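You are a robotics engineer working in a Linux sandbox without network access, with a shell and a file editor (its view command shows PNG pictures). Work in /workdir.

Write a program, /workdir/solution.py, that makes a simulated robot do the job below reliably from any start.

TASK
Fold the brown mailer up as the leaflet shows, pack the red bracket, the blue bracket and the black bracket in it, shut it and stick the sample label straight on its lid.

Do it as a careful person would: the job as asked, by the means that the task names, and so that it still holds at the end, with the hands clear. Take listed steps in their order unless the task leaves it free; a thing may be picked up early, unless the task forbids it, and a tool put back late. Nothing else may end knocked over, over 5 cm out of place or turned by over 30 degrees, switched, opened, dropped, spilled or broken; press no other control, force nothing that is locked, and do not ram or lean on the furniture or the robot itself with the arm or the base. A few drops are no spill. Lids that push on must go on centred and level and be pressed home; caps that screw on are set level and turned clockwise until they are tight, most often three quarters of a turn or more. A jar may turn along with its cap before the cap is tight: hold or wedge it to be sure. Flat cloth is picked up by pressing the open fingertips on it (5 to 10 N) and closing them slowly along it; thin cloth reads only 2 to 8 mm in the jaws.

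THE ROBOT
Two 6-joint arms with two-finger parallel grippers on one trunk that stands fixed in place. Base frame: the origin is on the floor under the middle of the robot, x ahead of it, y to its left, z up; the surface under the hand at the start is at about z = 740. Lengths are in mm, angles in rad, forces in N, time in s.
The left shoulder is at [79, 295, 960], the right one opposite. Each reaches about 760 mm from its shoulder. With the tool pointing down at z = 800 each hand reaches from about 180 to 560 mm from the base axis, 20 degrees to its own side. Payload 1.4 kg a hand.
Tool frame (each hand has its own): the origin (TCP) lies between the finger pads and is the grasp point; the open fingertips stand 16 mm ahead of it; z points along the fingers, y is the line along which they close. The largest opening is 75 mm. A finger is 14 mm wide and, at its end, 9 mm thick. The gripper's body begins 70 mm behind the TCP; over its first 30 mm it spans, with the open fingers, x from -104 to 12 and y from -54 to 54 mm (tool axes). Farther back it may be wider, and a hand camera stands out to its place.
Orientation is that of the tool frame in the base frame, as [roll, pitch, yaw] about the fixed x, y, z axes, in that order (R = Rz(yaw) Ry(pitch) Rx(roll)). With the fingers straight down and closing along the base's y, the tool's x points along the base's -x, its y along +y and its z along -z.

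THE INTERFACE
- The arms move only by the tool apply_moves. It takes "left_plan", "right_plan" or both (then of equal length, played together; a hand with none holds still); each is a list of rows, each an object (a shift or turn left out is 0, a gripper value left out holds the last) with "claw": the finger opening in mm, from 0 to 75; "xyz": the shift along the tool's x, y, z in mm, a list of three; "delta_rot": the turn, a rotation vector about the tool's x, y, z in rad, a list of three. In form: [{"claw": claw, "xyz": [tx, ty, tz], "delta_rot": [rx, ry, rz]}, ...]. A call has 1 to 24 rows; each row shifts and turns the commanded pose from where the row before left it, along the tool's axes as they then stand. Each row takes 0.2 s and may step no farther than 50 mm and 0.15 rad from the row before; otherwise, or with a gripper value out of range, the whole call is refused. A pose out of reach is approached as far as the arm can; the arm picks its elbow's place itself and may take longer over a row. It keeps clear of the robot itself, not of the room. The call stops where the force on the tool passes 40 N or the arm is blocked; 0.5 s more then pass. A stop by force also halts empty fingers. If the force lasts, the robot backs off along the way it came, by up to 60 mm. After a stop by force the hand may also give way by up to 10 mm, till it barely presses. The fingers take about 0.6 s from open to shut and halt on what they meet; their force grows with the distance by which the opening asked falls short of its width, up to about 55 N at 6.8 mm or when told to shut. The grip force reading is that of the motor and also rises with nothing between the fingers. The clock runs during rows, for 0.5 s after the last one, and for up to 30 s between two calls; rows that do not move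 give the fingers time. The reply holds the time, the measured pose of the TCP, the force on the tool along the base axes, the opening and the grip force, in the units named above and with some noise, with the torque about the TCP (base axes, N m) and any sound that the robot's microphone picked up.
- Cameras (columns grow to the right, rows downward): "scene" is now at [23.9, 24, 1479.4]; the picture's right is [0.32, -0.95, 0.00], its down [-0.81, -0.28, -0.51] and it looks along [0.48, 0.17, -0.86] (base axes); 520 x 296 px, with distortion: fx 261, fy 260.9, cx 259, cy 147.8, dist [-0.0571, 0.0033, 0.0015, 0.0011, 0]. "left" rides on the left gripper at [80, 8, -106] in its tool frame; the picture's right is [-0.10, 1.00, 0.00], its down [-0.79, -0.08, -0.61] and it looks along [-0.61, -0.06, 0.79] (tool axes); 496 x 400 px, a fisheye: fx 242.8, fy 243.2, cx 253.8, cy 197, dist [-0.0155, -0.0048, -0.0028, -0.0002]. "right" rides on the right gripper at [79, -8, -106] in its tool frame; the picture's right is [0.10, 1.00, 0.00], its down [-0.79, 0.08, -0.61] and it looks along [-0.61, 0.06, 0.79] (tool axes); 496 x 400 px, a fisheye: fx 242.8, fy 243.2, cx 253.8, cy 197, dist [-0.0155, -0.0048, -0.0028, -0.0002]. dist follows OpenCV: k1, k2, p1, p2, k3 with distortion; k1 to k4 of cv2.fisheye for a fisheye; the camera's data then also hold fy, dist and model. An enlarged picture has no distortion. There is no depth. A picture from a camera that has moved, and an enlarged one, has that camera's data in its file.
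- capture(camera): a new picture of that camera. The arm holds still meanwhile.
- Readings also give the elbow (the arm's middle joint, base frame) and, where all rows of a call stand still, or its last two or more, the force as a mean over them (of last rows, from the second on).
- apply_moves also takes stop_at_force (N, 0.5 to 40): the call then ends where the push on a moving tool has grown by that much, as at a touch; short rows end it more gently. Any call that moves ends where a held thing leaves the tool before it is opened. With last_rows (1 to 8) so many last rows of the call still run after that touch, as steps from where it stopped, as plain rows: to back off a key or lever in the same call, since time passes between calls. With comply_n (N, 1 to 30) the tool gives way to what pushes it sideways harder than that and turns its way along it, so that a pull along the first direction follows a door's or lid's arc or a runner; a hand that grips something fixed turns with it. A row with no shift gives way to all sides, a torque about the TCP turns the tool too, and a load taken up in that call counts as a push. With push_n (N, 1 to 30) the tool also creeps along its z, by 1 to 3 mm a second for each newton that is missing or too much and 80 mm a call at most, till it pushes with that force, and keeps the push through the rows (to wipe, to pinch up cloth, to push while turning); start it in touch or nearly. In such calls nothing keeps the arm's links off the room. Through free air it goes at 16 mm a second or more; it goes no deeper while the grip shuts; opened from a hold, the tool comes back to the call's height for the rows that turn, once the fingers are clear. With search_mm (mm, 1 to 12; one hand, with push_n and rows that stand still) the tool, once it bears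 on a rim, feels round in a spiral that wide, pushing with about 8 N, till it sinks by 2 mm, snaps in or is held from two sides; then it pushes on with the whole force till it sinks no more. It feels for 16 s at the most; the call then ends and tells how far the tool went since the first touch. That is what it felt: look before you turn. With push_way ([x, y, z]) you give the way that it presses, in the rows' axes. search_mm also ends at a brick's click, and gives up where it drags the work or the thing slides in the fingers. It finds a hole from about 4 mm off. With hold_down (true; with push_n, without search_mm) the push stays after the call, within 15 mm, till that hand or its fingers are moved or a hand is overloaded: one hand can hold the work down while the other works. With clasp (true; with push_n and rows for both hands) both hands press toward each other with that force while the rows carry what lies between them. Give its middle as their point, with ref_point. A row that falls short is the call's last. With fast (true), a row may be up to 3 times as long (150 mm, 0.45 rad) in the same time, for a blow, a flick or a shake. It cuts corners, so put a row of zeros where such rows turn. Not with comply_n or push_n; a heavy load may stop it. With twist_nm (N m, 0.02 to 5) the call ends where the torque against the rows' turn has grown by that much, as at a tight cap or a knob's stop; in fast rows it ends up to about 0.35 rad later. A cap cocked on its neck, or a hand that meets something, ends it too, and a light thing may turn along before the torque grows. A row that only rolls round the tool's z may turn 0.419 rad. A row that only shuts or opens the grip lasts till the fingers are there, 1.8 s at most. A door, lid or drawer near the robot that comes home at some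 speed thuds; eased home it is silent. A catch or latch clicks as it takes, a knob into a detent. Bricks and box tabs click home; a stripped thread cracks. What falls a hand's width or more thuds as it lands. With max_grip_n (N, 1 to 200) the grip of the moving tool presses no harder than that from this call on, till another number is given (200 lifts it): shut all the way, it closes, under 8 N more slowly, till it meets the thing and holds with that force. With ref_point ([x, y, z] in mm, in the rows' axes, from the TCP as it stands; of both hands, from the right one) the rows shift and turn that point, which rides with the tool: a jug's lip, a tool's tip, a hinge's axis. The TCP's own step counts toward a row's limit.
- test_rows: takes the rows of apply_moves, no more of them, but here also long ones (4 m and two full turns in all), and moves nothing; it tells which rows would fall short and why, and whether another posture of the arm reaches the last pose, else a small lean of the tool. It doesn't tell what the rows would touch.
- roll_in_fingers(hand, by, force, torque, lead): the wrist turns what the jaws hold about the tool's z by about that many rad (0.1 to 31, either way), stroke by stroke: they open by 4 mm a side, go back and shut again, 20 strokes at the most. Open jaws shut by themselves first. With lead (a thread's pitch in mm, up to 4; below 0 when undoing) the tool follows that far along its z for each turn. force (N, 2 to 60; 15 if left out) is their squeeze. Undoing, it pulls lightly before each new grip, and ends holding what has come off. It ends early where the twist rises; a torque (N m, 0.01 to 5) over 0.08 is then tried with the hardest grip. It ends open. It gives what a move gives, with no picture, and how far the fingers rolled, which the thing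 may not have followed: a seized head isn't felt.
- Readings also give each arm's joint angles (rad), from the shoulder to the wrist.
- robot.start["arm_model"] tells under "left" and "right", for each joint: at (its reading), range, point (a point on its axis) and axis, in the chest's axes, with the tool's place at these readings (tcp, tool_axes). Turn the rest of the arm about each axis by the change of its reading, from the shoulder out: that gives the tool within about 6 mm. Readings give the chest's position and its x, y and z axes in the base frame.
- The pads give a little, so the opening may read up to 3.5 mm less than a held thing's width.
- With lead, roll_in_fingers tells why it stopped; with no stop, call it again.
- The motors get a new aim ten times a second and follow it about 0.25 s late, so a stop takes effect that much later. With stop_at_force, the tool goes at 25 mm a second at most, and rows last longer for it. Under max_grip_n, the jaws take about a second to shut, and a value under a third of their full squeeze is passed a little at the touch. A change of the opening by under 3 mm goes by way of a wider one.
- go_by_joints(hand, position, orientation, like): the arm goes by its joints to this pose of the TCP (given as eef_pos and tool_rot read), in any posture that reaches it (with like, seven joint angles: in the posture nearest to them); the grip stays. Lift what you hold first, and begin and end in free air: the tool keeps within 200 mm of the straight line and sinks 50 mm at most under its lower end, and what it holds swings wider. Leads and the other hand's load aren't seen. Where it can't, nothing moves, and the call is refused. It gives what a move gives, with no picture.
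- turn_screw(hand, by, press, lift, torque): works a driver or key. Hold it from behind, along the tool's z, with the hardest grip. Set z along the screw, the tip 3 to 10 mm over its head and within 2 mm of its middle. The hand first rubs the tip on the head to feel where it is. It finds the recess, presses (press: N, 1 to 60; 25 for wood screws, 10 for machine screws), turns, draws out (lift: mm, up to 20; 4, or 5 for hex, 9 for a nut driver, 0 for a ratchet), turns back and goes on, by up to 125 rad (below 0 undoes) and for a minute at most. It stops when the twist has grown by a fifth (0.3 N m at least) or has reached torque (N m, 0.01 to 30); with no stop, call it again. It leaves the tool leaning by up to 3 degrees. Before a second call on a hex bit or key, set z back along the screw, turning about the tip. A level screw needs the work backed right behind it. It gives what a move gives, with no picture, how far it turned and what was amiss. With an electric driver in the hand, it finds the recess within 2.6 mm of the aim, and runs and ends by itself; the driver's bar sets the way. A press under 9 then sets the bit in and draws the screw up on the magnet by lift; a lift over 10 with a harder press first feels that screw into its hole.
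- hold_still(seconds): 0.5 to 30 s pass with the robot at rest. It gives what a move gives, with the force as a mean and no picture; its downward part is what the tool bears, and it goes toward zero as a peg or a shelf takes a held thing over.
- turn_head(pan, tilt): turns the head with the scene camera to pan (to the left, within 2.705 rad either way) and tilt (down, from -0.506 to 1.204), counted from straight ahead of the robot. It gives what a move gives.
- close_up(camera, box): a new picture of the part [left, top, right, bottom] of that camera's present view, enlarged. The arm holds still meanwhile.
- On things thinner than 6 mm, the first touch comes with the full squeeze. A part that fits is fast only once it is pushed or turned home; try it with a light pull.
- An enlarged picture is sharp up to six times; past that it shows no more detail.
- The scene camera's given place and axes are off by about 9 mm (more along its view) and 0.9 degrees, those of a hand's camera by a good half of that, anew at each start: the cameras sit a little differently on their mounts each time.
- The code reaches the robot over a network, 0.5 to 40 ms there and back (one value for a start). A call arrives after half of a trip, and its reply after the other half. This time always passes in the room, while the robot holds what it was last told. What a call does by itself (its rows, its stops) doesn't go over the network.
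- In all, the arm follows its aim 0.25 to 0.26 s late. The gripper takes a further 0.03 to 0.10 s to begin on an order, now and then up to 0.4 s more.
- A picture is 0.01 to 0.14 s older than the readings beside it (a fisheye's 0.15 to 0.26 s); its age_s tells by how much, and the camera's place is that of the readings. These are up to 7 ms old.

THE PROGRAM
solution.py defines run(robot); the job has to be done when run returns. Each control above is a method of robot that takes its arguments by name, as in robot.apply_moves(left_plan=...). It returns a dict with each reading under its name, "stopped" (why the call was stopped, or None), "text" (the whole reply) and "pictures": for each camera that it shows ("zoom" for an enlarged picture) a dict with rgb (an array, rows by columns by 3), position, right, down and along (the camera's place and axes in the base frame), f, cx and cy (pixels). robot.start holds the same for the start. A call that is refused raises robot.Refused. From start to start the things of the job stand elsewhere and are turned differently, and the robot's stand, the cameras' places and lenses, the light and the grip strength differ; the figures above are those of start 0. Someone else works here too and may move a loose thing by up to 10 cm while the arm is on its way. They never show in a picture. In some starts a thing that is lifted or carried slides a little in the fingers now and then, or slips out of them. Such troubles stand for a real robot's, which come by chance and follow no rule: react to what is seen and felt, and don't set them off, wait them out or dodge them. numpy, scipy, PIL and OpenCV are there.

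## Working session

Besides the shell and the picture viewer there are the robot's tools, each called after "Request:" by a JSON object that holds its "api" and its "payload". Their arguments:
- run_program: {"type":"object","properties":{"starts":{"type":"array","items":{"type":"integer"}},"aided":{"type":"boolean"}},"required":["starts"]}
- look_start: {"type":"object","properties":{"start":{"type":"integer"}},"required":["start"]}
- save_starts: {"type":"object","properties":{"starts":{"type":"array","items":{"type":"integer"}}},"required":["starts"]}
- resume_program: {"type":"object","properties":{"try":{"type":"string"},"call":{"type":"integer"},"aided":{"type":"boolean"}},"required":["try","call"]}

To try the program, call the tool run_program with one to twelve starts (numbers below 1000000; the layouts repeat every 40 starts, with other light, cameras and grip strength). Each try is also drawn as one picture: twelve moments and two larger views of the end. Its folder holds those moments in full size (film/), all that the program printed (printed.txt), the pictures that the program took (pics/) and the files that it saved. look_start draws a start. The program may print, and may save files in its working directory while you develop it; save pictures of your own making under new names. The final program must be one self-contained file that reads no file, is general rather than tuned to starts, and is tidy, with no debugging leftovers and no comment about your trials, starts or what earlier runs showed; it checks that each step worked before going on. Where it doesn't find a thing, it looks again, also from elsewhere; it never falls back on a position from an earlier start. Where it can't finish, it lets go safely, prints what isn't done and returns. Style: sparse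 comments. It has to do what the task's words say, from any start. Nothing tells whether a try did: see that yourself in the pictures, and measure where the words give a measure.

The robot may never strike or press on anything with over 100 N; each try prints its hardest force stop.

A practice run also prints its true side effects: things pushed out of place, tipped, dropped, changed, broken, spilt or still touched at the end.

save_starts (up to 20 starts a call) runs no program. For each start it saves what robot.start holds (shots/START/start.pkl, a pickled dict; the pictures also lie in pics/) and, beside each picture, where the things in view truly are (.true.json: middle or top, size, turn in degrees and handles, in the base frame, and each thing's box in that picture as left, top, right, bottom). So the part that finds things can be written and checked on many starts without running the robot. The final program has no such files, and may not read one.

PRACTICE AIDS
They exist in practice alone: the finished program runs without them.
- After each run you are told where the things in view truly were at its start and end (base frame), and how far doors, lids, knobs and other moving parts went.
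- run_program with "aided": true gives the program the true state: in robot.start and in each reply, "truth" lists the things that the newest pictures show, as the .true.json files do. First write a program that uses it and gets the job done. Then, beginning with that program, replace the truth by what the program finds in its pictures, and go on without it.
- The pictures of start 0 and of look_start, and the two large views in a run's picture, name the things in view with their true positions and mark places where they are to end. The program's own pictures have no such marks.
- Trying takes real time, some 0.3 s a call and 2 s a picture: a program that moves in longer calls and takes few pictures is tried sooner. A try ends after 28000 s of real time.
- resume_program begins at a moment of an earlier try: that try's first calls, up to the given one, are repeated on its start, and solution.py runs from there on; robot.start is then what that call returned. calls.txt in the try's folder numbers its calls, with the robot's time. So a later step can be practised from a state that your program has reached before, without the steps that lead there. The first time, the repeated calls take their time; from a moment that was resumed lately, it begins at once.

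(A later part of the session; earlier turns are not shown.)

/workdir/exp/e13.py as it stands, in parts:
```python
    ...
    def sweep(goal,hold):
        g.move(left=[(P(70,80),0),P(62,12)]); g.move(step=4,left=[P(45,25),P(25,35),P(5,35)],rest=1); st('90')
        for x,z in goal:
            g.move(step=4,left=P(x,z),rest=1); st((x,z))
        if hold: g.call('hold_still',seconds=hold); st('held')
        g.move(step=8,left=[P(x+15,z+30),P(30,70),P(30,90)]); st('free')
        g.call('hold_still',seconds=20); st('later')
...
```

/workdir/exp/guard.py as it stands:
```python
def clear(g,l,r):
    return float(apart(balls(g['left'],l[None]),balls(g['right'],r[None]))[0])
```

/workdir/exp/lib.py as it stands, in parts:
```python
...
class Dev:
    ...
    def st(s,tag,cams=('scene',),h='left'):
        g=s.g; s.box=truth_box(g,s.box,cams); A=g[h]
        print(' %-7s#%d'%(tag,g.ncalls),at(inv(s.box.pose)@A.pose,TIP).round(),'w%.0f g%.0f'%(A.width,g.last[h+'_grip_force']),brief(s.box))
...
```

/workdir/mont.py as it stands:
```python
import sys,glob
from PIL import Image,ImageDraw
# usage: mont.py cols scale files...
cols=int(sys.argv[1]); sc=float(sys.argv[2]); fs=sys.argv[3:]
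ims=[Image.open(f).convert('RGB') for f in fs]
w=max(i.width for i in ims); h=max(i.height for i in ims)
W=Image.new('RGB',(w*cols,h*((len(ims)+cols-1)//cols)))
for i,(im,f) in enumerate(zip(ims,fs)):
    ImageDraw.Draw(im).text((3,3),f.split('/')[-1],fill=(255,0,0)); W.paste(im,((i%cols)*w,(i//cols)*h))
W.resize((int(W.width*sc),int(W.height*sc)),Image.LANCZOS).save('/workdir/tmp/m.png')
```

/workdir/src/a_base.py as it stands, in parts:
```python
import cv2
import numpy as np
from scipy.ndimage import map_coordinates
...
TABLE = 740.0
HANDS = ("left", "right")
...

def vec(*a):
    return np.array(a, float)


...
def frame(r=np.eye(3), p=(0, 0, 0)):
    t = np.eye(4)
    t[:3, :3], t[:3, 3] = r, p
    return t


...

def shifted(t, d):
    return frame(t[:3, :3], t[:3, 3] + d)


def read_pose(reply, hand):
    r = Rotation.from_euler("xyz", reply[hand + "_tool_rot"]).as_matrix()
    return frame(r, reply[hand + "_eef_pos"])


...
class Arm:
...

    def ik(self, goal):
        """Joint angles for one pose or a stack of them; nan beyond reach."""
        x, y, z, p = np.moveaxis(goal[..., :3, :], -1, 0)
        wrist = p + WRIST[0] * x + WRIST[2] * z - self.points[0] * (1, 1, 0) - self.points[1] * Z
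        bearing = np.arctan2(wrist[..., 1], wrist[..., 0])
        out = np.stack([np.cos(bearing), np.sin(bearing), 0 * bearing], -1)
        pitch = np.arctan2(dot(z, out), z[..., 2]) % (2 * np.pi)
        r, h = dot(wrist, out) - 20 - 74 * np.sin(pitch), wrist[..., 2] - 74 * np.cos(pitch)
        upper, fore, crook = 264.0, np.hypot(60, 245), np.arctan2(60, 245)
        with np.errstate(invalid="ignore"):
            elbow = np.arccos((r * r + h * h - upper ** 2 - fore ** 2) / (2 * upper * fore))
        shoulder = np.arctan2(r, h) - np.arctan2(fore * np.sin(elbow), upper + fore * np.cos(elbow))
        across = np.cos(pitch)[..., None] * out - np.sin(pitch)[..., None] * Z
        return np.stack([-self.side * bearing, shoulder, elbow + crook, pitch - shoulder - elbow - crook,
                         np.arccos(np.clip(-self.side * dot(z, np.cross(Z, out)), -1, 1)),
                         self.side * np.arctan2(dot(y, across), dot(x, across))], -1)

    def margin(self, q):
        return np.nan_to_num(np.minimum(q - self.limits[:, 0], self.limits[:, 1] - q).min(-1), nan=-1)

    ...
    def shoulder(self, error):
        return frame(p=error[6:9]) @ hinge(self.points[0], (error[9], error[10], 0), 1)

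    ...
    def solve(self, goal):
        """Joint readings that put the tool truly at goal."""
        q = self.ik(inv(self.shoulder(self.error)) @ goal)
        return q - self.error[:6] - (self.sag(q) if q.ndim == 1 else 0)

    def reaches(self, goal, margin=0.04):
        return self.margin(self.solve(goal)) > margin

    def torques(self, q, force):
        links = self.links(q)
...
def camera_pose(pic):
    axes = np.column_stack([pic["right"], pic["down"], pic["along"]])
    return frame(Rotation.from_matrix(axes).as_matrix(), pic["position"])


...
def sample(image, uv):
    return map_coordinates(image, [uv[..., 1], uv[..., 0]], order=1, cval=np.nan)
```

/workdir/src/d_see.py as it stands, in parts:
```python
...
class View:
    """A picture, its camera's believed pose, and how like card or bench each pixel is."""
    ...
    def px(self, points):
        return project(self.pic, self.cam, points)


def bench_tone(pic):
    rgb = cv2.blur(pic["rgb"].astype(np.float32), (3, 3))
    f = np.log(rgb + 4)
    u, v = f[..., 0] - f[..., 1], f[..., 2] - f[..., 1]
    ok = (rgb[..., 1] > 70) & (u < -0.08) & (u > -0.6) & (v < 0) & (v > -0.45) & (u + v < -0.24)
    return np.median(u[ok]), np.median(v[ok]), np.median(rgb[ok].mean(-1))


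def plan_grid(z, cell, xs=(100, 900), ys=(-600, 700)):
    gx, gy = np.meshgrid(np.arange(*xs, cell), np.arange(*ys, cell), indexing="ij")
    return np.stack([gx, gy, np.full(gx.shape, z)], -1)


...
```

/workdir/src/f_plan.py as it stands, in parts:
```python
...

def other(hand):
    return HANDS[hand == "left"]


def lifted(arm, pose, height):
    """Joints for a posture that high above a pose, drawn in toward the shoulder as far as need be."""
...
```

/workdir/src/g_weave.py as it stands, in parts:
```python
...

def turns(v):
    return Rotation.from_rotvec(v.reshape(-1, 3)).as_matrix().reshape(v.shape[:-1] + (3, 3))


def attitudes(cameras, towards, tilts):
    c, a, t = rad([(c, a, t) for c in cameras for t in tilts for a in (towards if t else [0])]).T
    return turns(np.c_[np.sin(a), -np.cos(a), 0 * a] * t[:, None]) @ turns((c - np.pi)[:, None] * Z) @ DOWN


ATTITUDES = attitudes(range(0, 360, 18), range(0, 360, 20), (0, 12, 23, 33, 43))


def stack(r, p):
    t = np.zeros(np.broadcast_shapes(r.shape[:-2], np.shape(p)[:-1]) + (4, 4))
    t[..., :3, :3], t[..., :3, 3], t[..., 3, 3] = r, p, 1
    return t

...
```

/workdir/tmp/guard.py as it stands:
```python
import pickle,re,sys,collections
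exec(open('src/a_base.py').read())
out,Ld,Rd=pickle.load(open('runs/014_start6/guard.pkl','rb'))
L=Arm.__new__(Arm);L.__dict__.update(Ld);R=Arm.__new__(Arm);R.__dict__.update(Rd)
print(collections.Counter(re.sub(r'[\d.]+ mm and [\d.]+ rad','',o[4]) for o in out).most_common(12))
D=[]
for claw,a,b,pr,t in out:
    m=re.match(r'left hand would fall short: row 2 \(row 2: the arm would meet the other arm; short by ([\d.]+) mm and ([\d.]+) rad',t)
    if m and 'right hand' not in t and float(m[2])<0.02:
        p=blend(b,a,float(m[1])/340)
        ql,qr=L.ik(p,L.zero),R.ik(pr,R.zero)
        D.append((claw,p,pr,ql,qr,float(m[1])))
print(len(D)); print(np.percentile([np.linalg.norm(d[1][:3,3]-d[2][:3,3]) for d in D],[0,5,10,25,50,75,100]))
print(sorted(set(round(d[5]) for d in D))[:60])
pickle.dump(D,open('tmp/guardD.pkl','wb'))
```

View /workdir/tmp/m.png

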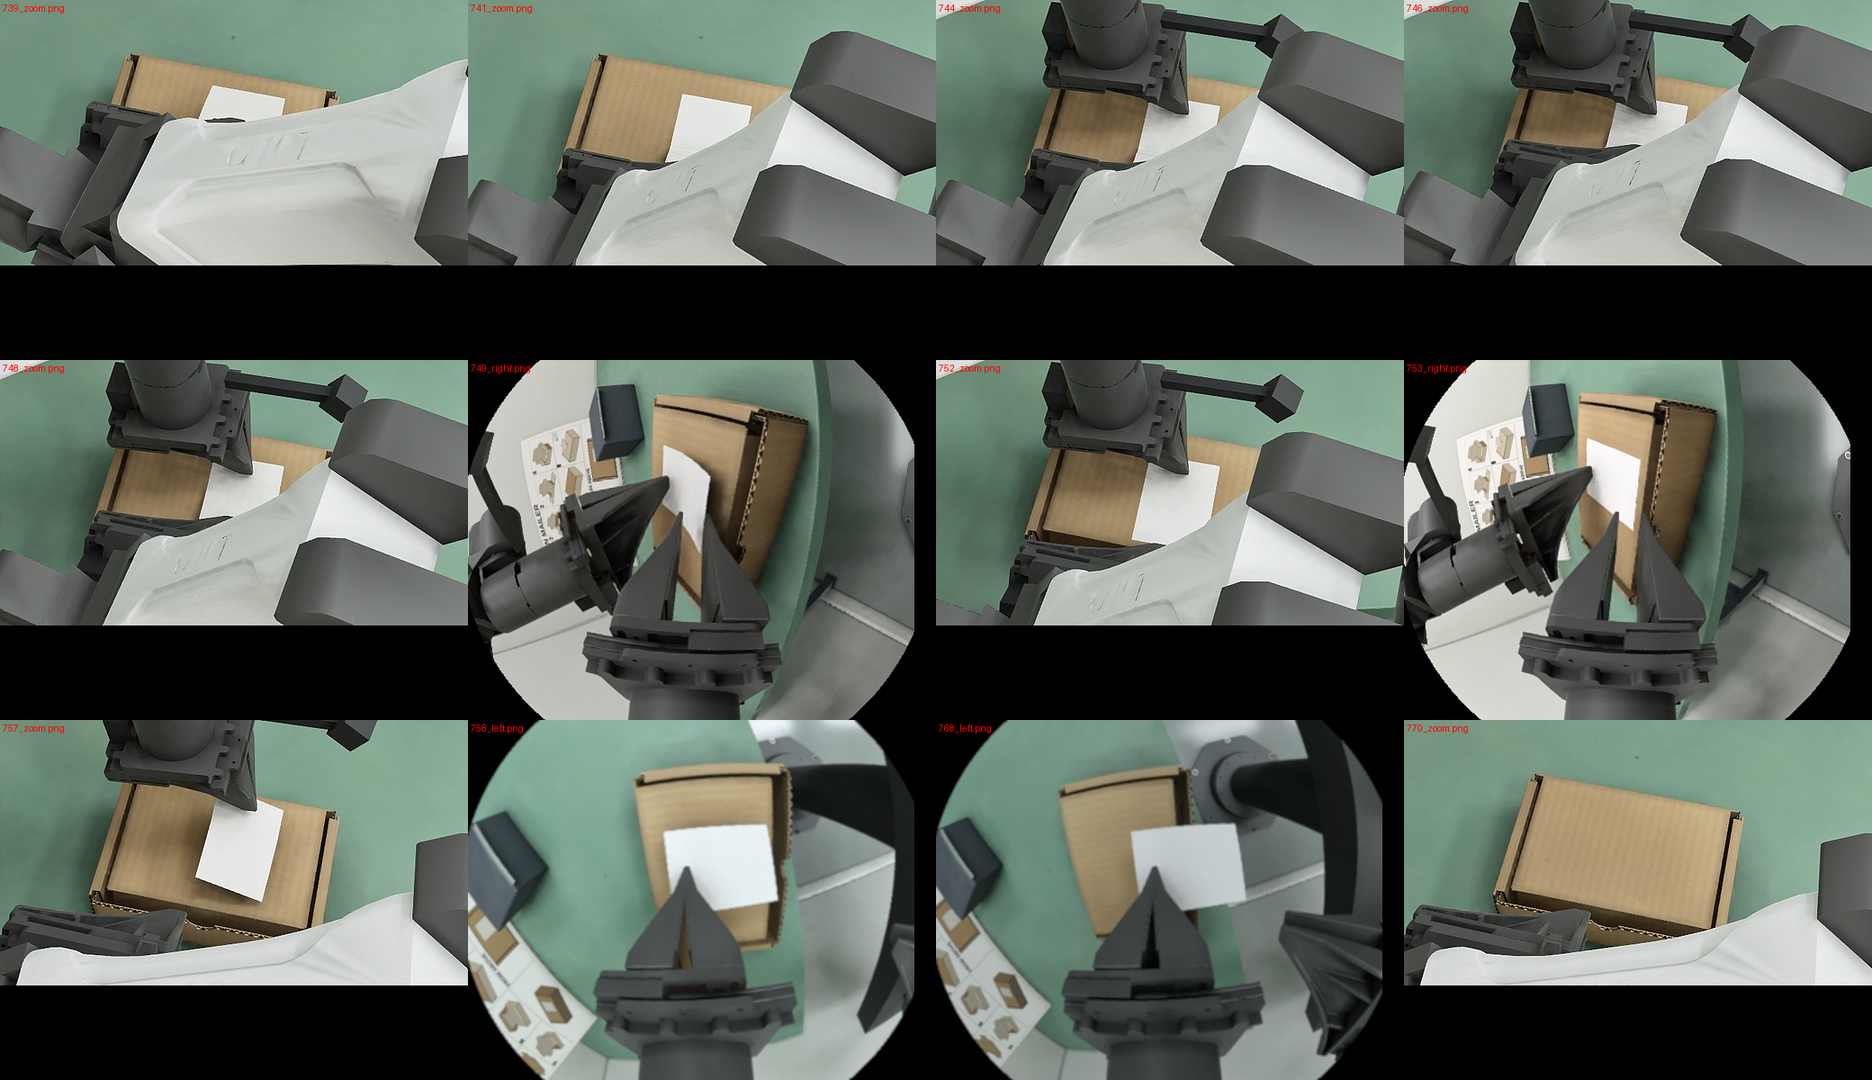

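```bash
cd /workdir; for e in 3 20 21 22 27 39 40 44 45; do echo "#### e$e"; cat exp/e$e.py; done; sed -n 138,148p exp/lib.py
```

```text
#### e3
def run(robot):
    g=Rig(robot)
    for h in HANDS: park(g,h)
    B,sc=find_blank(g.look('scene')); print(B[:2,3],np.degrees(yaw_of(B)),sc)
    S=sight_from_head(g,B)
    for h in HANDS:
        S+=survey(g,h,B,9); park(g,h)
        print(h,len(S),g.eyes[h].tips)
    pickle.dump((B,S,robot.start,{h:g.eyes[h].tips for h in HANDS}),open('sights.pkl','wb'))
    (B,),mis=adjust(g,[(B,S)])
    print(B[:2,3],np.degrees(yaw_of(B)),mis)
    for h in HANDS: print(h,g[h].error)
    for h,e in g.eyes.items(): print(h,e.error*[1,1,1,57,57,57,100,1,1])
    save_state(g,'cal',box=B)
#### e20
def run(robot):
    g,e=load_state(robot); box=Box(e['box']); A=g['left']
    name='front'; L=57.7
    def st(tag,look=False):
        nonlocal box
        T=inv(H)@A.pose
        print('  %-7s'%tag,'A',at(T,(1,sgn*(A.width/2+9),16))[::2],'B',at(T,(1,-sgn*A.width/2,16))[::2],A.width,g.last['left_grip_force'],(H[:3,:3].T@A.force)[::2],end=' ')
        if look:
            box=truth_box(g,box,['left']); print(brief(box), 'hinge %.1f'%at(inv(H),box.crease(name)[:3,3])[0],end='')
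        print()
    def go(way,**o): return g.play({'left':[(A.order(p),c) for p,c in way]},**o)
    for stage in range(2):
        H=box.crease(name)@frame(p=(0,-30,0)); out=np.degrees(yaw_of(H))
        R0=attitude(out-90); sgn=-np.sign((H[:3,:3].T@R0[:,1])[0])
        def P(psi,press,w,D): return tip_at(rot(H[:3,1]*-rad(psi))@R0,at(H,(-D,0,MID-press)),vec(1,sgn*(w/2+9),16))
        phi0=box.angles[name]; press=52; D=22
        edge=lambda p,D: vec(D+L*np.cos(p)+1.5*np.sin(p),L*np.sin(p)-1.5*np.cos(p)-1.5)
        top=max(p for p in range(0,56,2) if A.reaches(P(p,0,70,D)) and A.reaches(P(p,press,70,D)))
        print('stage',stage,'phi0',phi0,'top',top)
        lean=-2 if phi0<5 else 0
        e0=edge(rad(phi0),D); w0=e0[0]-9; s=max(e0[1],0); wo=min(75,w0+8)
        g.move(left=[(P(lean,-60,wo,D),wo),P(lean,-10,wo,D)]); g.move(step=5,left=P(lean,press,wo,D),rest=1); st('down')
        claw=w0-5; g.grip(left=claw,rest=1); st('shut',True)
        last=lean
        for psi1 in range(6,top+1,4):
            if g.last['left_grip_force']<10 : claw=min(claw,A.width-4); g.grip(left=claw); st('step')
            way=[(P(psi,press+psi/3,A.width+4,D),claw) for psi in np.linspace(last,psi1,3)[1:]]; last=psi1
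            go(way+way[-1:]); st('roll %d'%psi1,True)
            if box.angles[name]<psi1-3: break
        g.call('hold_still',seconds=6); st('held',True)
        psi=psi1
        go([(P(psi,p,A.width+4,D),claw) for p in (40,20)])
        g.grip(left=75,rest=1); g.move(left=[P(psi,-15,75,D),P(psi/2,-50,75,D)]); st('free',True)
        save_state(g,'a%d'%stage,box=box.pose,angles=box.angles)
#### e21
def run(robot):
    g,e=load_state(robot); box=Box(e['box'],e.get('angles')); A=g['left']
    name='front'; L=57.7
    def st(tag,look=False):
        nonlocal box
        T=inv(H)@A.pose
        print('  %-7s'%tag,'A',at(T,(1,sgn*(A.width/2+9),16))[::2],'B',at(T,(1,-sgn*A.width/2,16))[::2],A.width,g.last['left_grip_force'],(H[:3,:3].T@A.force)[::2],end=' ')
        if look:
            box=truth_box(g,box,['left']); print(brief(box), 'hinge %.1f'%at(inv(H),box.crease(name)[:3,3])[0],end='')
        print()
    def go(way,**o): return g.play({'left':[(A.order(p),c) for p,c in way]},**o)
    for stage in range(4):
        H=box.crease(name)@frame(p=(0,-30,0)); out=np.degrees(yaw_of(H))
        R0=attitude(out-90); sgn=-np.sign((H[:3,:3].T@R0[:,1])[0])
        def P(psi,press,w,D): return tip_at(rot(H[:3,1]*-rad(psi))@R0,at(H,(-D,0,MID-press)),vec(1,sgn*(w/2+9),16))
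        phi0=box.angles[name]; press=40; D=22
        edge=lambda p,D: vec(D+L*np.cos(p)+1.5*np.sin(p),L*np.sin(p)-1.5*np.cos(p)-1.5)
        top=max(p for p in range(0,56,2) if A.reaches(P(p,0,70,D)) and A.reaches(P(p,press,70,D)))
        print('stage',stage,'phi0',phi0,'top',top)
        lean=-1 if phi0<5 else 3
        e0=edge(rad(phi0),D); w0=e0[0]-9; s=max(e0[1],0); wo=min(75,w0+8)
        g.move(left=[(P(lean,-60,wo,D),wo),P(lean,-10,wo,D)]); g.move(step=5,left=P(lean,press,wo,D),rest=1); st('down')
        if phi0>22:
            for w in (w0-6,w0-14,w0-24):
                go([(P(lean,press*.8,w+2,D),w)]*2); st('clamp',True)
                if g.last['left_grip_force']>8: break
            else:
                for w in (28,18,10): go([(P(0,press*.5,w,D-3),w)]*2)
                go([(P(0,0,3,12),0)]*3); st('clamped',True)
                save_state(g,'clamped',box=box.pose,angles=box.angles); return
            w0=A.width+4
        claw=w0-5; g.grip(left=claw,rest=1); st('shut',True)
        last=lean
        for psi1 in range(6,top+1,4):
            if g.last['left_grip_force']<8 : claw=min(claw,A.width-4); g.grip(left=claw); st('step')
            way=[(P(psi,press+psi/3,A.width+4,D),claw) for psi in np.linspace(last,psi1,3)[1:]]; last=psi1
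            go(way+way[-1:]); st('roll %d'%psi1,True)
            if box.angles[name]<psi1-3: break
        g.call('hold_still',seconds=6); st('held',True)
        psi=psi1
        go([(P(psi,p,A.width+4,D),claw) for p in (20,)])
        g.grip(left=75,rest=1); g.move(left=[P(psi,-15,75,D),P(psi/2,-50,75,D)]); st('free',True)
        save_state(g,'a%d'%stage,box=box.pose,angles=box.angles)
#### e22
def run(robot):
    g,e=load_state(robot); box=Box(e['box'],e.get('angles')); A=g['left']
    name='front'; L=57.7
    def st(tag,cams=('left',)):
        nonlocal box
        box=truth_box(g,box,cams); print('  %-7s'%tag,A.width,g.last['left_grip_force'],A.force,gap(A.pose,A.aim)[0].round(1),brief(box))
    st('start')
    H=box.crease(name)@frame(p=(0,-25,0)); out=np.degrees(yaw_of(H))
    R0=attitude(out-90); sgn=-np.sign((H[:3,:3].T@R0[:,1])[0])
    RR=lambda t: rot(H[:3,1]*rad(t))@R0
    def P(t,x,z,w): return tip_at(RR(t),at(H,(x,0,z-MID)),vec(1,-sgn*w/2,16))
    t=35; w=26; phi=rad(box.angles[name]); ex,ez=L*np.cos(phi),L*np.sin(phi)
    z=9*np.sin(rad(t))+1; x=ex-(ez-z)*np.tan(rad(t))
    g.move(left=[(P(10,x+25,70,w),w),P(t,x+25,50,w),P(t,x+18,z+8,w)]); g.move(step=4,left=[P(t,x+12,z,w),P(t,x,z,w)],rest=1); st('under')
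    def G(phi,depth,press=0):
        return shifted(tip_at(RR(90-phi),at(H,(L-depth)*vec(np.cos(rad(phi)),0,np.sin(rad(phi))))),-press*Z)
    g.move(step=4,left=(G(90-t,16),0),rest=2); st('shut')
    g.move(step=4,turn=0.08,left=[G(p,16,2) for p in (65,75,90)],rest=1); st('90')
    g.grip(left=12,rest=1); g.move(step=5,left=G(90,30)); g.grip(left=0,rest=1); st('regrip')
    hold=inv(box.pose)@A.pose
    target=flat(420,120,rad(-24))
    g.move(step=12,turn=0.08,left=target@hold,rest=1); st('carried',('left','scene'))
    save_state(g,'carried',box=box.pose,angles=box.angles,hold=hold)
    print(hold)
#### e27
def run(robot):
    d=Dev(robot); g=d.g; L,R=g['left'],g['right']
    unpin(g,'right'); home(g,'right',d.box.cloud()); d.st('start')
    B=flat(460,200,rad(-125)); heel=lambda a: hinge(vec(-213.8,50.8,0),unit([0.4,0.92,0]),-rad(a)); H=B@heel(15)
    G=gripping(d.box,'front',(30,-25),0,1); hold=inv(d.box.pose)@G; print(slack(L,(H@hold)[None]))
    travel(g,'left',back_off(G,50),30,d.box.cloud()); g.move(step=8,left=G,rest=1); g.grip(left=0,rest=1); d.st('grip')
    g.move(step=10,turn=0.06,left=[blend(d.box.pose,B,0.3)@heel(1)@hold,B@heel(2)@hold,H@hold],rest=1); d.st('lifted',('left','scene')); zoom(g,d.box)
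    b=Box(H,d.box.angles); print([ (t['name'],t['centre']) for t in g.truth if 'back' in t['name']], at(b.frame('right back ear'),(26,0,0)),at(b.frame('back'),(29,0,0)))
    E=gripping(b.bent({'right back ear':12}),'right back ear',(22,22),35); print('floor',at(E,hand_corners(60))[:,2].min())
    travel(g,'right',back_off(E,60),60,b.cloud()); g.look('right'); g.move(step=8,right=E,rest=1); g.look('right'); g.grip(right=0,rest=1); d.st('ear',('right','scene'),'right')
    if R.width<1: return
    g.grip(left=30,rest=1); g.move(left=back_off(L.aim,60)); home(g,'left',b.cloud()); d.st('free',('right','scene'),'right'); zoom(g,d.box)
    d.save('earheld',B=B)
    for th,p in ((0,25),(30,25),(60,22),(90,15),(115,10),(130,9),(140,8)):
        b=Box(B@pitched(p),{'back':th}); g.move(step=8,turn=0.06,right=gripping(b,'right back ear',(22,22),35),rest=1); d.st('%d'%th,('scene',),'right'); print(R.force,R.q)
    zoom(g,d.box)
#### e39
def run(robot):
    d=Dev(robot); g=d.g; L,R=g['left'],g['right']; B=d.e['B']
    def E(th,p,ear=0,B=B): return gripping(Box(B@pitched(p),{'back':th,'right back ear':ear}),'right back ear',(22,22),35)
    g.move(step=8,turn=0.06,right=[E(*k) for k in ((0,25),(30,25),(60,22),(90,15),(115,10),(128,8))],rest=1); d.st('128',h='right')
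    for th,p,ear,f in ((135,5,-10,3),(142,2,-22,8),(148,0,-32,13),(152,0,-36,17)):
        P=E(th,p,ear); print('floor',(at(P,hand_corners(3))[:,2].min()-TABLE).round(),leeway(g,'right',P[None],3,np.zeros((0,3))).round())
        g.move(step=8,turn=0.06,right=(P,0,-f*Z),rest=2); d.st('%d'%th,h='right'); print(R.force,np.degrees(gap(P,R.pose)[1]).round())
    g.call('hold_still',seconds=8); d.st('held',h='right'); zoom(g,d.box)
    W=flat(430,170,rad(-105))
    g.move(step=8,turn=0.06,right=[(E(140,2,-25),0,0*Z),E(120,3,-20),E(100,3,-20),E(88,3,-20),E(88,3,-20,W),E(88,0,-20,W)],rest=1); d.st('back',h='right'); print('floor',at(R.aim,hand_corners(3))[:,2].min()-TABLE)
    g.grip(right=24,rest=1); g.move(right=back_off(R.aim,50)); home(g,'right',d.box.cloud()); d.st('free',h='right'); zoom(g,d.box); d.save('walls')
#### e40
def run(robot):
    d=Dev(robot); g=d.g; g.jump('right',shifted(g['right'].aim,Z*-10)); d.st('start',('left','right','scene')); box=d.box
    states=[box.bent({n:a}) for n in ('front',) for a in (90,110,130,147)]
    Pn,f=plan_pin2(g,'right',box,states,[(x,y) for x in (50,65,110,130,150) for y in (-10,5,25)],50); print(f); tell(box,[Pn]); press(g,'right',Pn,box,50,14); d.st('pinned')
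    do_wall(d,'left','front',-20); d.save('walls')
    unpin(g,'right'); home(g,'right',d.box.cloud())
    Pn,f=plan_pin(g,'left',d.box,'right'); press(g,'left',Pn,d.box,36,17); d.st('pinned',('left','scene'))
    for n in ('front','back'): do_ear(d,'right','right %s ear'%n)
    d.save('ears'); do_side(d,'right'); do_roll(d,'right')
#### e44
def run(robot):
    d=Dev(robot); g=d.g; A=g['right']
    unpin(g,'left'); home(g,'left',d.box.cloud())
    g.move(step=10,right=[backed(A.aim,70)]); d.st('start',('left','right','scene'),'right'); box=d.box
    Pn,f=plan_pin(g,'right',box,'left'); print(f); tell(box,[Pn]); press(g,'right',Pn,box,36,17); d.st('pinned',('left','scene'),'right')
    for n in ('front','back'): do_ear(d,'left','left %s ear'%n)
    d.save('ears'); do_side(d,'left'); do_roll(d,'left')
#### e45
def run(robot):
    d=Dev(robot); g=d.g; do_roll(d,'left')
    g.move(step=10,left=[backed(g['left'].aim,75)]); home(g,'left',d.box.cloud())
    unpin(g,'right'); home(g,'right',d.box.cloud()); d.st('done',('left','scene')); zoom(g,d.box); d.save('tray')
    way=[(223,0,0,0,15,0,3),(213,0,0,0,15,4,3),(211,16,0,0,15,4.5,0),(205,31,0,0,15,4.5,0),(194,44,0,0,15,4,0),(178,52,0,0,15,3,0),(160,54,0,0,15,1.5,0),(142,48,0,0,15,1.5,0)]
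    travel(g,side,shifted(jaws3(box,s,*way[0][:4],-10,15),Z*20),0,box.raised())
    follow(d,side,way,jaws3,(7,))
    g.call('hold_still',seconds=5)
    g.move(step=10,**{side:[(jaws3(box,s,175,52,0,0,-10,15),0,0*Z),jaws3(box,s,210,50,0,0,-10,15),jaws3(box,s,215,90,0,10,-10,15)]})
    G=held(box,side,3,62)
    g.move(step=15,**{side:[(backed(G,50),45),G]},rest=1); g.grip(rest=1,**{side:0})
    g.move(step=5,turn=0.07,rest=1,**{side:[(held(box,side,o,phi,30),0,3*(Z*np.cos(rad(o))+inward*np.sin(rad(o)))) for o,phi in ((20,64),(40,68),(60,74),(72,80))]}); sidest(d,'lift',side)
    g.call('hold_still',seconds=6)
    G=held(box,side,40,66,30)
    g.move(step=8,**{side:(G,0,0*Z)}); g.grip(**{side:40}); g.move(**{side:backed(A.aim,45)}); sidest(d,'free',side); d.save('raised')
```

```bash
cd /workdir; for r in 040 041 057 077 078 087; do echo "## $r"; tail -32 runs/${r}_start6/printed.txt | cut -c1-170; done
```

```text
## 040
stage 2 phi0 18.5 top 24
  down    A [-22.74  -0.55] B [60.31  2.37] 74.1 0.0 [ 5.7 15.4] 
  shut    A [-18.73  -1.1 ] B [53.83  1.25] 63.6 2.8 [ 3.74 14.6 ] (474 55 -85 t0) front=19 hinge -1.9
  step    A [-17.53  -0.61] B [51.94  1.44] 60.5 3.6 [ 2.92 14.8 ] 
  roll 6  A [-18.04  -1.24] B [50.89  4.83] 60.2 2.2 [ 5.55 15.4 ] (475 55 -85 t0) front=23 hinge -2.9
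  step    A [-15.89  -1.03] B [50.8   5.42] 58.0 9.9 [ 4.73 14.2 ] 
  roll 10 A [-16.03  -0.95] B [49.61 10.27] 57.6 7.7 [ 5.12 16.3 ] (475 55 -85 t0) front=28 hinge -2.9
  step    A [-13.77  -0.87] B [49.47 10.15] 55.2 8.6 [ 3.84 14.5 ] 
  roll 14 A [-14.21  -1.18] B [47.87 14.81] 55.1 7.0 [ 4.32 14.6 ] (475 55 -85 t0) front=33 hinge -2.9
  step    A [-11.29  -1.34] B [48.63 14.56] 53.0 8.9 [ 3.47 13.4 ] 
  roll 18 A [-10.97  -1.6 ] B [47.4  18.07] 52.6 7.8 [ 3.39 16.1 ] (475 55 -85 t0) front=37 hinge -2.9
  step    A [-9.53 -0.25] B [45.79 19.05] 49.6 6.3 [ 5.57 13.9 ] 
  roll 22 A [-9.36 -0.75] B [44.45 22.45] 49.6 7.1 [ 4.85 14.1 ] (476 55 -85 t0) front=42 hinge -3.9
  held    A [-9.36 -0.75] B [44.45 22.45] 49.6 6.8 [ 4.1 14.2] (476 55 -85 t0) front=42 hinge -3.9
  free    A [-21.3   49.04] B [60.96 65.57] 74.9 0.0 [-5.8  0. ] (478 56 -85 t0) front=21 hinge -6.0
STATE a2 call 161
stage 3 phi0 20.7 top 22
  down    A [-22.84  -0.65] B [60.19  2.76] 74.1 0.1 [ 4.89 15.7 ] 
  shut    A [-19.38  -0.48] B [52.29  1.41] 62.7 4.2 [ 4.12 13.9 ] (480 56 -85 t0) front=21 hinge -2.0
  step    A [-17.34  -0.32] B [51.33  1.84] 59.7 4.2 [ 3.95 14.6 ] 
  roll 6  A [-17.59  -0.93] B [50.6  5.5] 59.5 2.3 [ 5.84 15.6 ] (481 56 -85 t0) front=25 hinge -3.0
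  step    A [-14.74  -1.4 ] B [50.82  5.2 ] 56.9 8.2 [ 5.13 13.1 ] 
  roll 10 A [-15.33  -1.15] B [49.46 10.35] 56.8 6.1 [ 5.06 13.9 ] (481 56 -85 t0) front=31 hinge -3.0
  step    A [-12.85  -1.02] B [49.4  10.44] 54.3 8.5 [ 4.21 14.2 ] 
  roll 14 A [-13.12  -1.33] B [47.77 14.83] 54.0 7.0 [ 5.07 14.4 ] (481 56 -85 t0) front=36 hinge -3.0
  step    A [-10.7   -0.34] B [47.17 15.08] 50.9 3.9 [ 2.39 13.9 ] 
  roll 18 A [-10.93  -0.95] B [45.58 18.88] 50.9 4.3 [11.6 14.9] (482 56 -85 t0) front=40 hinge -4.0
  step    A [-10.     0.03] B [44.89 19.37] 49.2 13.0 [ 3.35 14.6 ] 
  roll 22 A [-9.65 -0.46] B [43.4  22.71] 48.9 12.5 [ 4.42 13.4 ] (482 56 -85 t0) front=45 hinge -4.0
  held    A [-9.65 -0.46] B [43.4  22.71] 48.9 11.9 [ 4.17 12.9 ] (482 56 -85 t0) front=45 hinge -4.0
  free    A [-22.23  47.78] B [60.19 64.49] 75.1 0.1 [-12.21  -1.1 ] (483 57 -85 t0) front=23 hinge -5.1
STATE a3 call 186
## 041
  start   75.1 0.0 [12.9 -6.7 -1.1] 3.4 (483 56 -86 t0) front=21
  under   26.0 0.1 [-0.8  1.7  1.1] 1.8 (483 56 -86 t0) front=21
  shut    3.2 11.0 [-0.2 -0.2 -1.2] 2.4 (487 57 -86 t2) front=47 back=2
  90      3.4 10.1 [-2.2  1.   0.8] 4.9 (488 57 -86 t2) front=83 back=2
  regrip  4.7 11.1 [-1.9  0.9  3.9] 16.7 (503 56 -86 t0) front=78
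  carried 2.1 54.2 [ 2.5 -3.   0.6] 6.7 (423 107 -25 t0) front=86
STATE carried call 201
[[ -1.    -0.     0.01 -22.71]
 [ -0.     1.     0.04 -67.5 ]
 [ -0.01   0.04  -1.    59.03]
 [  0.     0.     0.     1.  ]]
## 057
 start  #219 [-42. -77. 133.] w0 g42 (487 58 -88 t0) front=82
[0.42]
 grip   #224 [-26. -60.  32.] w2 g54 (486 58 -88 t0) front=81
 lifted #228 [-33. -59.  86.] w2 g54 (466 205 -124 t14) front=80
[('brown mailer back wall', [533.0, 154.0, 781.0]), ('brown mailer left back ear', [595.0, 247.0, 756.0])] [467.75  64.36 817.12] [535.83 154.4  789.  ]
floor 758.9731735529268
 ear    #236 [113. 100.  75.] w2 g53 (467 205 -124 t14) front=82 rbe=14 rw=8
 free   #241 [112. 101.  75.] w2 g53 (466 205 -124 t16) front=82 rbe=11 rw=6
STATE earheld call 242
 0      #244 [115.  92.  65.] w2 g54 (455 204 -125 t22) front=81 back=2
[ 1.8  0.2 -0.2] [ 0.42  1.02  1.67 -0.63  0.56  0.83]
 30     #246 [114.  77.  97.] w2 g54 (450 209 -125 t32) front=81 back=18 rbe=-2
[ 1.3 -0.1  2.1] [ 0.53  0.72  1.81 -0.34  0.87  0.35]
 60     #248 [116.  59.  96.] w2 g54 (451 212 -123 t25) front=81 back=53 ro=2 rw=2
[1.1 1.5 1.3] [ 0.71  0.57  1.95 -0.36  1.3   0.06]
 90     #250 [116.  40.  80.] w2 g53 (454 212 -122 t18) front=81 back=85 ro=2 rbe=2
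[-1.6 -2.9  2.1] [ 0.88  0.58  2.04 -0.52  1.67 -0.18]
 115    #252 [115.  27.  64.] w2 g54 (456 210 -122 t12) front=81 back=111 rbe=2
[0.2 1.2 1.8] [ 1.02  0.69  2.07 -0.72  1.98 -0.41]
 130    #254 [114.  19.  54.] w2 g54 (460 206 -124 t11) front=81 back=127 rbe=2
[ 0.1 -1.1  1.5] [ 1.1   0.81  2.06 -0.89  2.18 -0.61]
 140    #256 [114.  16.  52.] w2 g54 (460 206 -124 t12) front=81 back=134
[-1.8 -2.5  0.2] [ 1.15  0.9   2.03 -1.02  2.29 -0.75]
## 077
 128    #245 [114.  20.  53.] w1 g54 (458 206 -123 t9) front=81 back=125 rbe=2
floor 31.0 [31.]
 135    #247 [113.  24.  37.] w1 g54 (456 203 -125 t0) front=81 back=137 rbe=-10 rw=-5
[ 0.1  1.5 -0.7] 2.0
floor 29.0 [45.]
 142    #249 [113.  23.  35.] w1 g54 (458 208 -124 t0) front=81 back=142 rbe=-19 rw=-13
[0.7 1.5 4.2] 3.0
floor 27.0 [52.]
 148    #251 [113.  20.  31.] w2 g54 (459 209 -124 t0) front=81 back=146 rbe=-28 rw=-22
[-3.  -3.6 10.9] 2.0
floor 26.0 [53.]
  [252] stopped in row 4 (right hand): the arm was blocked; the commanded pose is now the measured one ['stopped in row 4 (right hand): the arm was blocked; the commanded
 152    #253 [111.  18.  48.] w1 g54 (465 219 -122 t7) front=81 back=142 rbe=-28 rw=-22
[-0.5 -1.4 -1.2] 7.0
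 held   #255 [110.  17.  47.] w1 g54 (464 218 -122 t6) front=81 back=143 rbe=-29 rw=-22
 back   #259 [114.  60.  48.] w1 g54 (417 168 -97 t0) front=81 back=88 rbe=-14 rw=-10
floor 27.073373843084823
  [262] None ['right hand out of reach, approached as far as the arm can: row 17 (row 17: joint 4 at its end (1 is at the shoulder); short by 4.0 mm and 0.017 rad)']
 free   #263 [547. -61. 273.] w24 g0 (416 167 -98 t0) front=81 back=88 rbe=-14 rw=-10
STATE walls call 264
## 078
   tip [-20. -24.  30.] tilt 12 lean -142 cam 151
 swept  #279 [-20. -35.  30.] w0 g38 (416 167 -98 t0) front=137 back=82 lfe=-2 rfe=-3 rbe=-11 rw=-8
 held   #283 [-21. -32.  24.] w0 g38 (416 167 -98 t0) front=144 back=82 lfe=-17 rfe=-17 rbe=-11 rw=-8
 free   #286 [-31. -91. 100.] w0 g38 (416 167 -98 t0) front=86 back=82 lfe=-5 rfe=-5 rbe=-11 rw=-8
STATE walls call 286
 pinned #293 [-71.  -6.   4.] w36 g0 (416 167 -98 t0) front=86 back=82 lfe=-5 lbe=-10 rfe=-5 rbe=-11 rw=-8
right front ear 5.1145477294921875
 held   #298 [ 70. -26.  13.] w0 g32 (416 167 -98 t0) front=83 back=82 lfe=-5 lbe=-10 rfe=128 rbe=-11 rw=-8
 free   #301 [131. -31.  70.] w0 g32 (416 167 -98 t0) front=82 back=82 lfe=-5 lbe=-10 rfe=75 rbe=-11 rw=-8
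right back ear 5.908985137939453
 held   #307 [70. 32. 17.] w0 g32 (416 167 -98 t0) front=82 back=81 lfe=-5 lbe=-10 rfe=75 rbe=145 rw=-8
 free   #310 [131.   8.  69.] w0 g32 (416 167 -98 t0) front=82 back=81 lfe=-5 lbe=-10 rfe=75 rbe=85 rw=-8
STATE ears call 310
 142,48  #320 o-0 t89 i15 ears 75 85 walls 82 81 w0 g31 [-7. -3. 13.]
 lift    #326 o56 t30 i-6 ears 80 85 walls 82 81 w2 g54 
 free    #331 o56 t44 i-2 ears 75 85 walls 78 80 w40 g0 
STATE raised call 331
 96,44   #339 o84 t72 i4 ears 88 88 walls 78 80 w50 g1 [ 2.  1. -1.]
 96,44   #341 o87 t73 i9 ears 93 90 walls 78 80 w50 g0 [0. 1. 2.]
 96,44   #343 o90 t74 i16 ears 100 96 walls 78 80 w53 g2 [-2.  1.  5.]
 96,44   #345 o92 t70 i28 ears 104 100 walls 79 80 w54 g0 [-4. -3.  5.]
 96,32   #347 o91 t67 i61 ears 96 96 walls 79 80 w48 g0 [-1. -1. -2.]
 96,20   #349 o91 t65 i76 ears 96 96 walls 80 80 w40 g1 [-2. -1.  1.]
 96,12   #351 o90 t63 i93 ears 91 91 walls 80 80 w28 g1 [-1.  0.  6.]
 96,10   #353 o89 t63 i104 ears 89 89 walls 80 80 w19 g5 [-2. -1.  7.]
STATE hooked call 353
  [354] stopped in row 2 (right hand): the held thing left the tool; the commanded pose is now the measured one ['stopped in row 2 (right hand): the held thing left the t
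  [355] stopped in row 4 (right hand): the held thing left the tool; the commanded pose is now the measured one ['stopped in row 4 (right hand): the held thing left the t
 96,10   #357 o90 t64 i113 ears 90 90 walls 82 80 w12 g1 [ 1. -0. -1.]
 clamp   #359 o90 t66 i114 ears 90 90 walls 82 80 w9 g25 
 100,14  #361 o90 t64 i94 ears 90 90 walls 82 80 w30 g0 [ 1. -0. -3.]
STATE side call 361
## 087
 96,44   #445 o89 t63 i3 ears 89 89 walls 83 83 w50 g0 [0. 3. 2.]
 96,44   #447 o87 t79 i6 ears 89 89 walls 83 83 w50 g1 [-5.  2.  0.]
 96,44   #449 o90 t84 i12 ears 90 90 walls 84 84 w51 g0 [-4. -1. -0.]
 96,44   #451 o90 t88 i16 ears 90 90 walls 84 84 w54 g0 [-2. -1.  2.]
 96,32   #453 o90 t89 i38 ears 90 90 walls 84 84 w49 g0 [-2. -1. -2.]
 96,20   #455 o90 t90 i52 ears 90 90 walls 84 84 w40 g0 [ 1. -1. -0.]
 96,12   #457 o89 t87 i73 ears 89 89 walls 84 84 w28 g0 [ 1. -0.  0.]
 96,10   #459 o89 t77 i91 ears 89 89 walls 84 84 w18 g4 [1. 0. 2.]
STATE hooked call 459
  [461] stopped in row 3 (left hand): the held thing left the tool
  [463] heard: click, click | stopped in row 5 (left hand): the held thing left the tool
 97,14   #465 o90 t80 i100 ears 90 90 walls 84 84 w12 g1 [  2. -13. -10.]
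 100,20  #467 o90 t80 i99 ears 89 89 walls 84 84 w51 g0 [-8. -3. -4.]
STATE side call 467
  [468] left hand out of reach, approached as far as the arm can: row 3 (row 3: the arm would meet the other arm; short by 9.0 mm and 0.0 rad)
  [469] left hand out of reach, approached as far as the arm can: row 1 (row 1: the arm would meet the other arm; short by 25.0 mm and 0.017 rad)
  [470] right hand out of reach, approached as far as the arm can: row 2 (row 2: the arm would meet the other arm; short by 6.0 mm and 0.017 rad)
  [471] right hand out of reach, approached as far as the arm can: row 1 (row 1: the arm would meet the other arm; short by 37.0 mm and 0.035 rad)
 done   #473 [-88.  -0.  37.] w51 g0 (417 165 -95 t0) front=84 back=84 lo=90 lt=80 li=99 lfe=89 lbe=89 ro=90 rt=78 ri=101 rfe=90 rbe=89 rw=-8
STATE tray call 474
```

```bash
cd /workdir; cat > tmp/edge.py <<'E'
exec(open('/workdir/exp/off.py').read())
L=pickle.load(open('tmp/lay.pkl','rb')); out={}
for n in range(40):
    s=pickle.load(open('shots/%d/start.pkl'%n,'rb')); pic=s['pictures']['scene']; v=View(pic,camera_pose(pic),bench_tone(pic))
    G=plan_grid(TABLE,5.,(100,1100),(-800,1000)); gr=np.nan_to_num(sample(v.green,v.px(G)))>0.6; gr&=np.nan_to_num(sample(v.light,v.px(G)))>0.68
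    xs=G[:,0,0]; ys=G[0,:,1]
    cols=gr[:,(ys>-250)&(ys<150)].mean(1); front=xs[np.argmax(cols>0.4)]
    rows=gr[(xs>front+20)&(xs<front+300)].mean(0); left=ys[len(ys)-1-np.argmax(rows[::-1]>0.3)]
    m=L[n]['brown mailer']; tr=L[n].get('shallow bracket tray'); pb=L[n].get('pallet bracket')
    bl=(v.blue>0.45)&(v.red<0); B=np.nan_to_num(sample(bl.astype(np.float32),v.px(G+Z*8)))>0.5
    B=cv2.morphologyEx(B.astype(np.uint8),cv2.MORPH_CLOSE,np.ones((5,5))); k,lab,st,_=cv2.connectedComponentsWithStats(B); j=1+st[1:,4].argmax(); P=G[lab==j]
    out[n]=dict(front=front,left=left,tray=(P[:,0].min(),P[:,0].max(),P[:,1].min(),P[:,1].max()))
    print(n,front,left,out[n]['tray'],'|',' '.join('%d,%d,%d'%(*L[n][c+' bracket']['centre'][:2],L[n][c+' bracket']['yaw']) if c+' bracket' in L[n] else '?' for c in ('red','blue','black')), s['head pan, tilt'])
pickle.dump(out,open('tmp/edge.pkl','wb'))
E
python3 tmp/edge.py | sed 's/np.float64//g'
```

```text
0 290.0 645.0 ((360.0), (580.0), (-415.0), (-235.0)) | 673,-123,-148 384,12,-72 460,-182,123 [0.33, 1.035]
1 190.0 665.0 ((250.0), (465.0), (-365.0), (-190.0)) | 275,-84,-68 436,-114,73 452,89,-61 [0.33, 1.107]
2 285.0 680.0 ((355.0), (570.0), (-365.0), (-190.0)) | 392,-94,-6 465,75,-50 352,83,161 [0.272, 1.0]
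3 240.0 630.0 ((305.0), (520.0), (-425.0), (-245.0)) | 337,16,-76 368,-122,-20 567,-151,92 [0.264, 1.068]
4 285.0 630.0 ((350.0), (565.0), (-430.0), (-250.0)) | 360,16,-96 370,-50,73 460,-139,37 [0.391, 0.916]
5 255.0 525.0 ((325.0), (540.0), (-530.0), (-350.0)) | 312,-198,-6 480,-72,41 345,-109,161 [-0.066, 0.902]
6 295.0 400.0 ((370.0), (585.0), (-505.0), (-330.0)) | 473,-246,-1 364,-201,106 401,-269,-48 [-0.051, 0.998]
7 290.0 525.0 ((355.0), (565.0), (-515.0), (-340.0)) | 361,7,73 453,-27,80 357,-282,65 [-0.253, 1.035]
8 245.0 635.0 ((315.0), (535.0), (-445.0), (-260.0)) | 341,-51,98 399,-117,-109 379,-206,37 [-0.105, 1.059]
9 355.0 640.0 ((420.0), (645.0), (-415.0), (-235.0)) | 448,-11,-116 401,-157,-39 646,-160,95 [0.159, 1.005]
10 260.0 545.0 ((320.0), (535.0), (-500.0), (-325.0)) | 294,-107,175 441,-193,-25 349,-281,49 [-0.305, 1.077]
11 200.0 545.0 ((270.0), (485.0), (-505.0), (-330.0)) | 396,-100,-151 406,-191,70 306,-162,86 [0.14, 1.091]
12 300.0 500.0 ((370.0), (585.0), (-550.0), (-375.0)) | 478,-102,-43 538,-336,37 399,-252,38 [-0.178, 0.99]
13 255.0 560.0 ((320.0), (535.0), (-485.0), (-305.0)) | 474,-72,-11 312,-95,-91 350,-219,17 [-0.033, 1.049]
14 290.0 690.0 ((355.0), (575.0), (-340.0), (-160.0)) | 506,-126,-99 465,37,-95 395,-26,-92 [0.4, 0.867]
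15 315.0 655.0 ((385.0), (610.0), (-380.0), (-200.0)) | 474,-1,112 352,72,-22 371,-56,55 [0.379, 1.08]
16 340.0 535.0 ((405.0), (625.0), (-520.0), (-335.0)) | 532,-75,-164 468,-211,18 440,-72,-155 [0.407, 0.866]
17 285.0 475.0 ((350.0), (565.0), (-575.0), (-395.0)) | 345,5,58 635,-202,101 391,-75,85 [0.176, 1.077]
18 290.0 655.0 ((355.0), (570.0), (-400.0), (-225.0)) | 364,-11,82 444,-30,-15 444,-165,83 [0.15, 1.037]
19 250.0 660.0 ((315.0), (535.0), (-360.0), (-180.0)) | 323,24,-176 432,50,-67 338,-126,156 [0.424, 1.075]
20 205.0 615.0 ((275.0), (495.0), (-440.0), (-260.0)) | 484,105,168 257,-154,-65 351,-36,24 [0.173, 1.105]
21 250.0 590.0 ((315.0), (535.0), (-475.0), (-295.0)) | 429,67,-5 506,47,98 398,-126,104 [0.372, 1.065]
22 235.0 470.0 ((300.0), (505.0), (-460.0), (-285.0)) | 341,-170,-79 429,-232,-17 323,-75,-169 [0.0, 1.049]
23 200.0 525.0 ((270.0), (485.0), (-495.0), (-265.0)) | 356,-220,70 327,-299,84 304,-122,-16 [-0.171, 1.133]
24 355.0 680.0 ((420.0), (645.0), (-360.0), (-185.0)) | 382,82,176 627,-133,63 466,-69,30 [0.539, 0.965]
25 195.0 535.0 ((265.0), (480.0), (-505.0), (-325.0)) | 384,-105,125 498,-57,-138 283,-175,-177 [-0.079, 1.068]
26 245.0 580.0 ((310.0), (525.0), (-470.0), (-290.0)) | 339,-134,114 378,-9,172 341,-221,43 [0.269, 1.131]
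27 365.0 715.0 ((435.0), (660.0), (-370.0), (-190.0)) | 400,29,-75 542,23,-50 413,-59,-154 [0.033, 0.976]
28 320.0 505.0 ((390.0), (615.0), (-520.0), (-340.0)) | 578,-227,-92 454,-134,-53 411,-236,-66 [0.199, 1.049]
29 270.0 540.0 ((340.0), (555.0), (-505.0), (-325.0)) | 297,-23,-38 532,-200,-91 380,-186,-62 [0.161, 0.956]
30 245.0 585.0 ((315.0), (545.0), (-485.0), (-300.0)) | 388,-96,-167 404,-185,-84 310,-97,86 [-0.126, 1.094]
31 225.0 500.0 ((290.0), (510.0), (-560.0), (-380.0)) | 339,-274,93 324,-80,-126 515,-137,-88 [-0.016, 1.079]
32 365.0 705.0 ((435.0), (670.0), (-400.0), (-215.0)) | 562,115,15 538,-72,-12 442,-130,5 [0.147, 0.935]
33 240.0 645.0 ((305.0), (520.0), (-415.0), (-240.0)) | 465,52,-23 328,-170,78 306,26,122 [0.332, 1.105]
34 295.0 600.0 ((365.0), (575.0), (-405.0), (-235.0)) | 455,33,95 392,-70,-60 387,-172,-58 [0.119, 1.045]
35 280.0 685.0 ((345.0), (560.0), (-365.0), (-190.0)) | 392,26,13 507,3,16 402,-64,-68 [0.227, 1.005]
36 355.0 670.0 ((420.0), (645.0), (-405.0), (-225.0)) | 422,-191,90 647,26,36 378,-39,-154 [0.045, 0.997]
37 415.0 650.0 ((485.0), (700.0), (-405.0), (-230.0)) | 646,54,-16 483,-73,90 612,-158,50 [0.222, 0.785]
38 250.0 560.0 ((315.0), (530.0), (-485.0), (-315.0)) | 316,-170,-11 440,-279,-141 407,-167,7 [-0.183, 1.114]
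39 200.0 480.0 ((265.0), (480.0), (-570.0), (-390.0)) | 350,-98,-72 530,-329,-54 242,-257,156 [-0.159, 1.084]
```

```bash
cd /workdir; mkdir -p old && cp -r src old/src_v1 && cp exp/lib.py exp/dev.py exp/off.py exp/guard.py old/ && cat build.py && python3 - <<'E'
import re
s=open('/workdir/src/a_base.py').read()
s=s.replace('''def read_pose(reply, hand):''','''def turns(v):
    """Rotation matrices for a stack of rotation vectors."""
    return Rotation.from_rotvec(v.reshape(-1, 3)).as_matrix().reshape(v.shape[:-1] + (3, 3))


def stack(r, p):
    t = np.zeros(np.broadcast_shapes(r.shape[:-2], np.shape(p)[:-1]) + (4, 4))
    t[..., :3, :3], t[..., :3, 3], t[..., 3, 3] = r, p, 1
    return t


def backed(poses, distance):
    return poses @ frame(p=(0, 0, -distance))


def read_pose(reply, hand):''')
s=s.replace('''def shifted(t, d):
    return frame(t[:3, :3], t[:3, 3] + d)''','''def shifted(poses, d):
    return frame(p=d) @ poses''')
s=s.replace('''    def ik(self, goal):''','''    def sweep(self, q):
        """True tool poses, without sag, for a stack of joint readings."""
        t = self.shoulder(self.error)
        for p, a, d in zip(self.points, self.axes, (q + self.error[:6] - self.zero).T):
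            r = turns(d[:, None] * a)
            t = t @ stack(r, p - r @ p)
        return t @ self.tool

    def ik(self, goal):''')
s=s.replace('''    def reaches(self, goal, margin=0.04):
        return self.margin(self.solve(goal)) > margin

''','')
s=s.replace("import cv2\n","from itertools import product\n\nimport cv2\n")
s=s.replace('''def vec(*a):''','''def other(hand):
    return HANDS[hand == "left"]


def vec(*a):''')
open('/workdir/src/a_base.py','w').write(s)
E
grep -n "def tip_at" -A3 src/b_rig.py; python3 - <<'E'
import pickle
s=pickle.load(open('/workdir/shots/0/start.pkl','rb')); print(s['arm_model']['left']['range']); print(s.keys())
E
python3 mont.py 2 2 runs/098_start6/pics/$(ls runs/098_start6/pics | grep right.png | head -1) runs/109_start6/pics/581_zoom.png
```

```text
import sys,glob,base64,zlib
parts=sorted(glob.glob('src/[a-y]_*.py'))
s=''.join(open(p).read() for p in parts)
for extra in sys.argv[1:]:
    if extra.endswith('.state'): s+='\nSTATE=%r\n'%base64.b64encode(zlib.compress(open(extra,'rb').read())).decode()
    else: s+='\n\n'+open(extra).read()
open('solution.py','w').write(s)
compile(s,'solution.py','exec')
135:def tip_at(r, point, tip=TIP):
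136-    return frame(r, point - r @ tip)
[[-2.58309, 3.01942], [-1.53589, 2.05949], [0.0, 0.0], [0.03491, 3.05433], [-1.53589, 1.53589], [0.03491, 3.10669], [-2.05949, 2.05949]]
dict_keys(['stopped', 'text', 'clock', 'left_eef_pos', 'left_tool_rot', 'left_wrist_force', 'left_ft_torque', 'left_width', 'left_grip_force', 'left_joint angles', 'left_elbow', 'right_eef_pos', 'right_tool_rot', 'right_wrist_force', 'right_ft_torque', 'right_width', 'right_grip_force', 'right_joint angles', 'right_elbow', 'chest position', 'chest axes', 'head pan, tilt', 'pictures', 'arm_model'])
```

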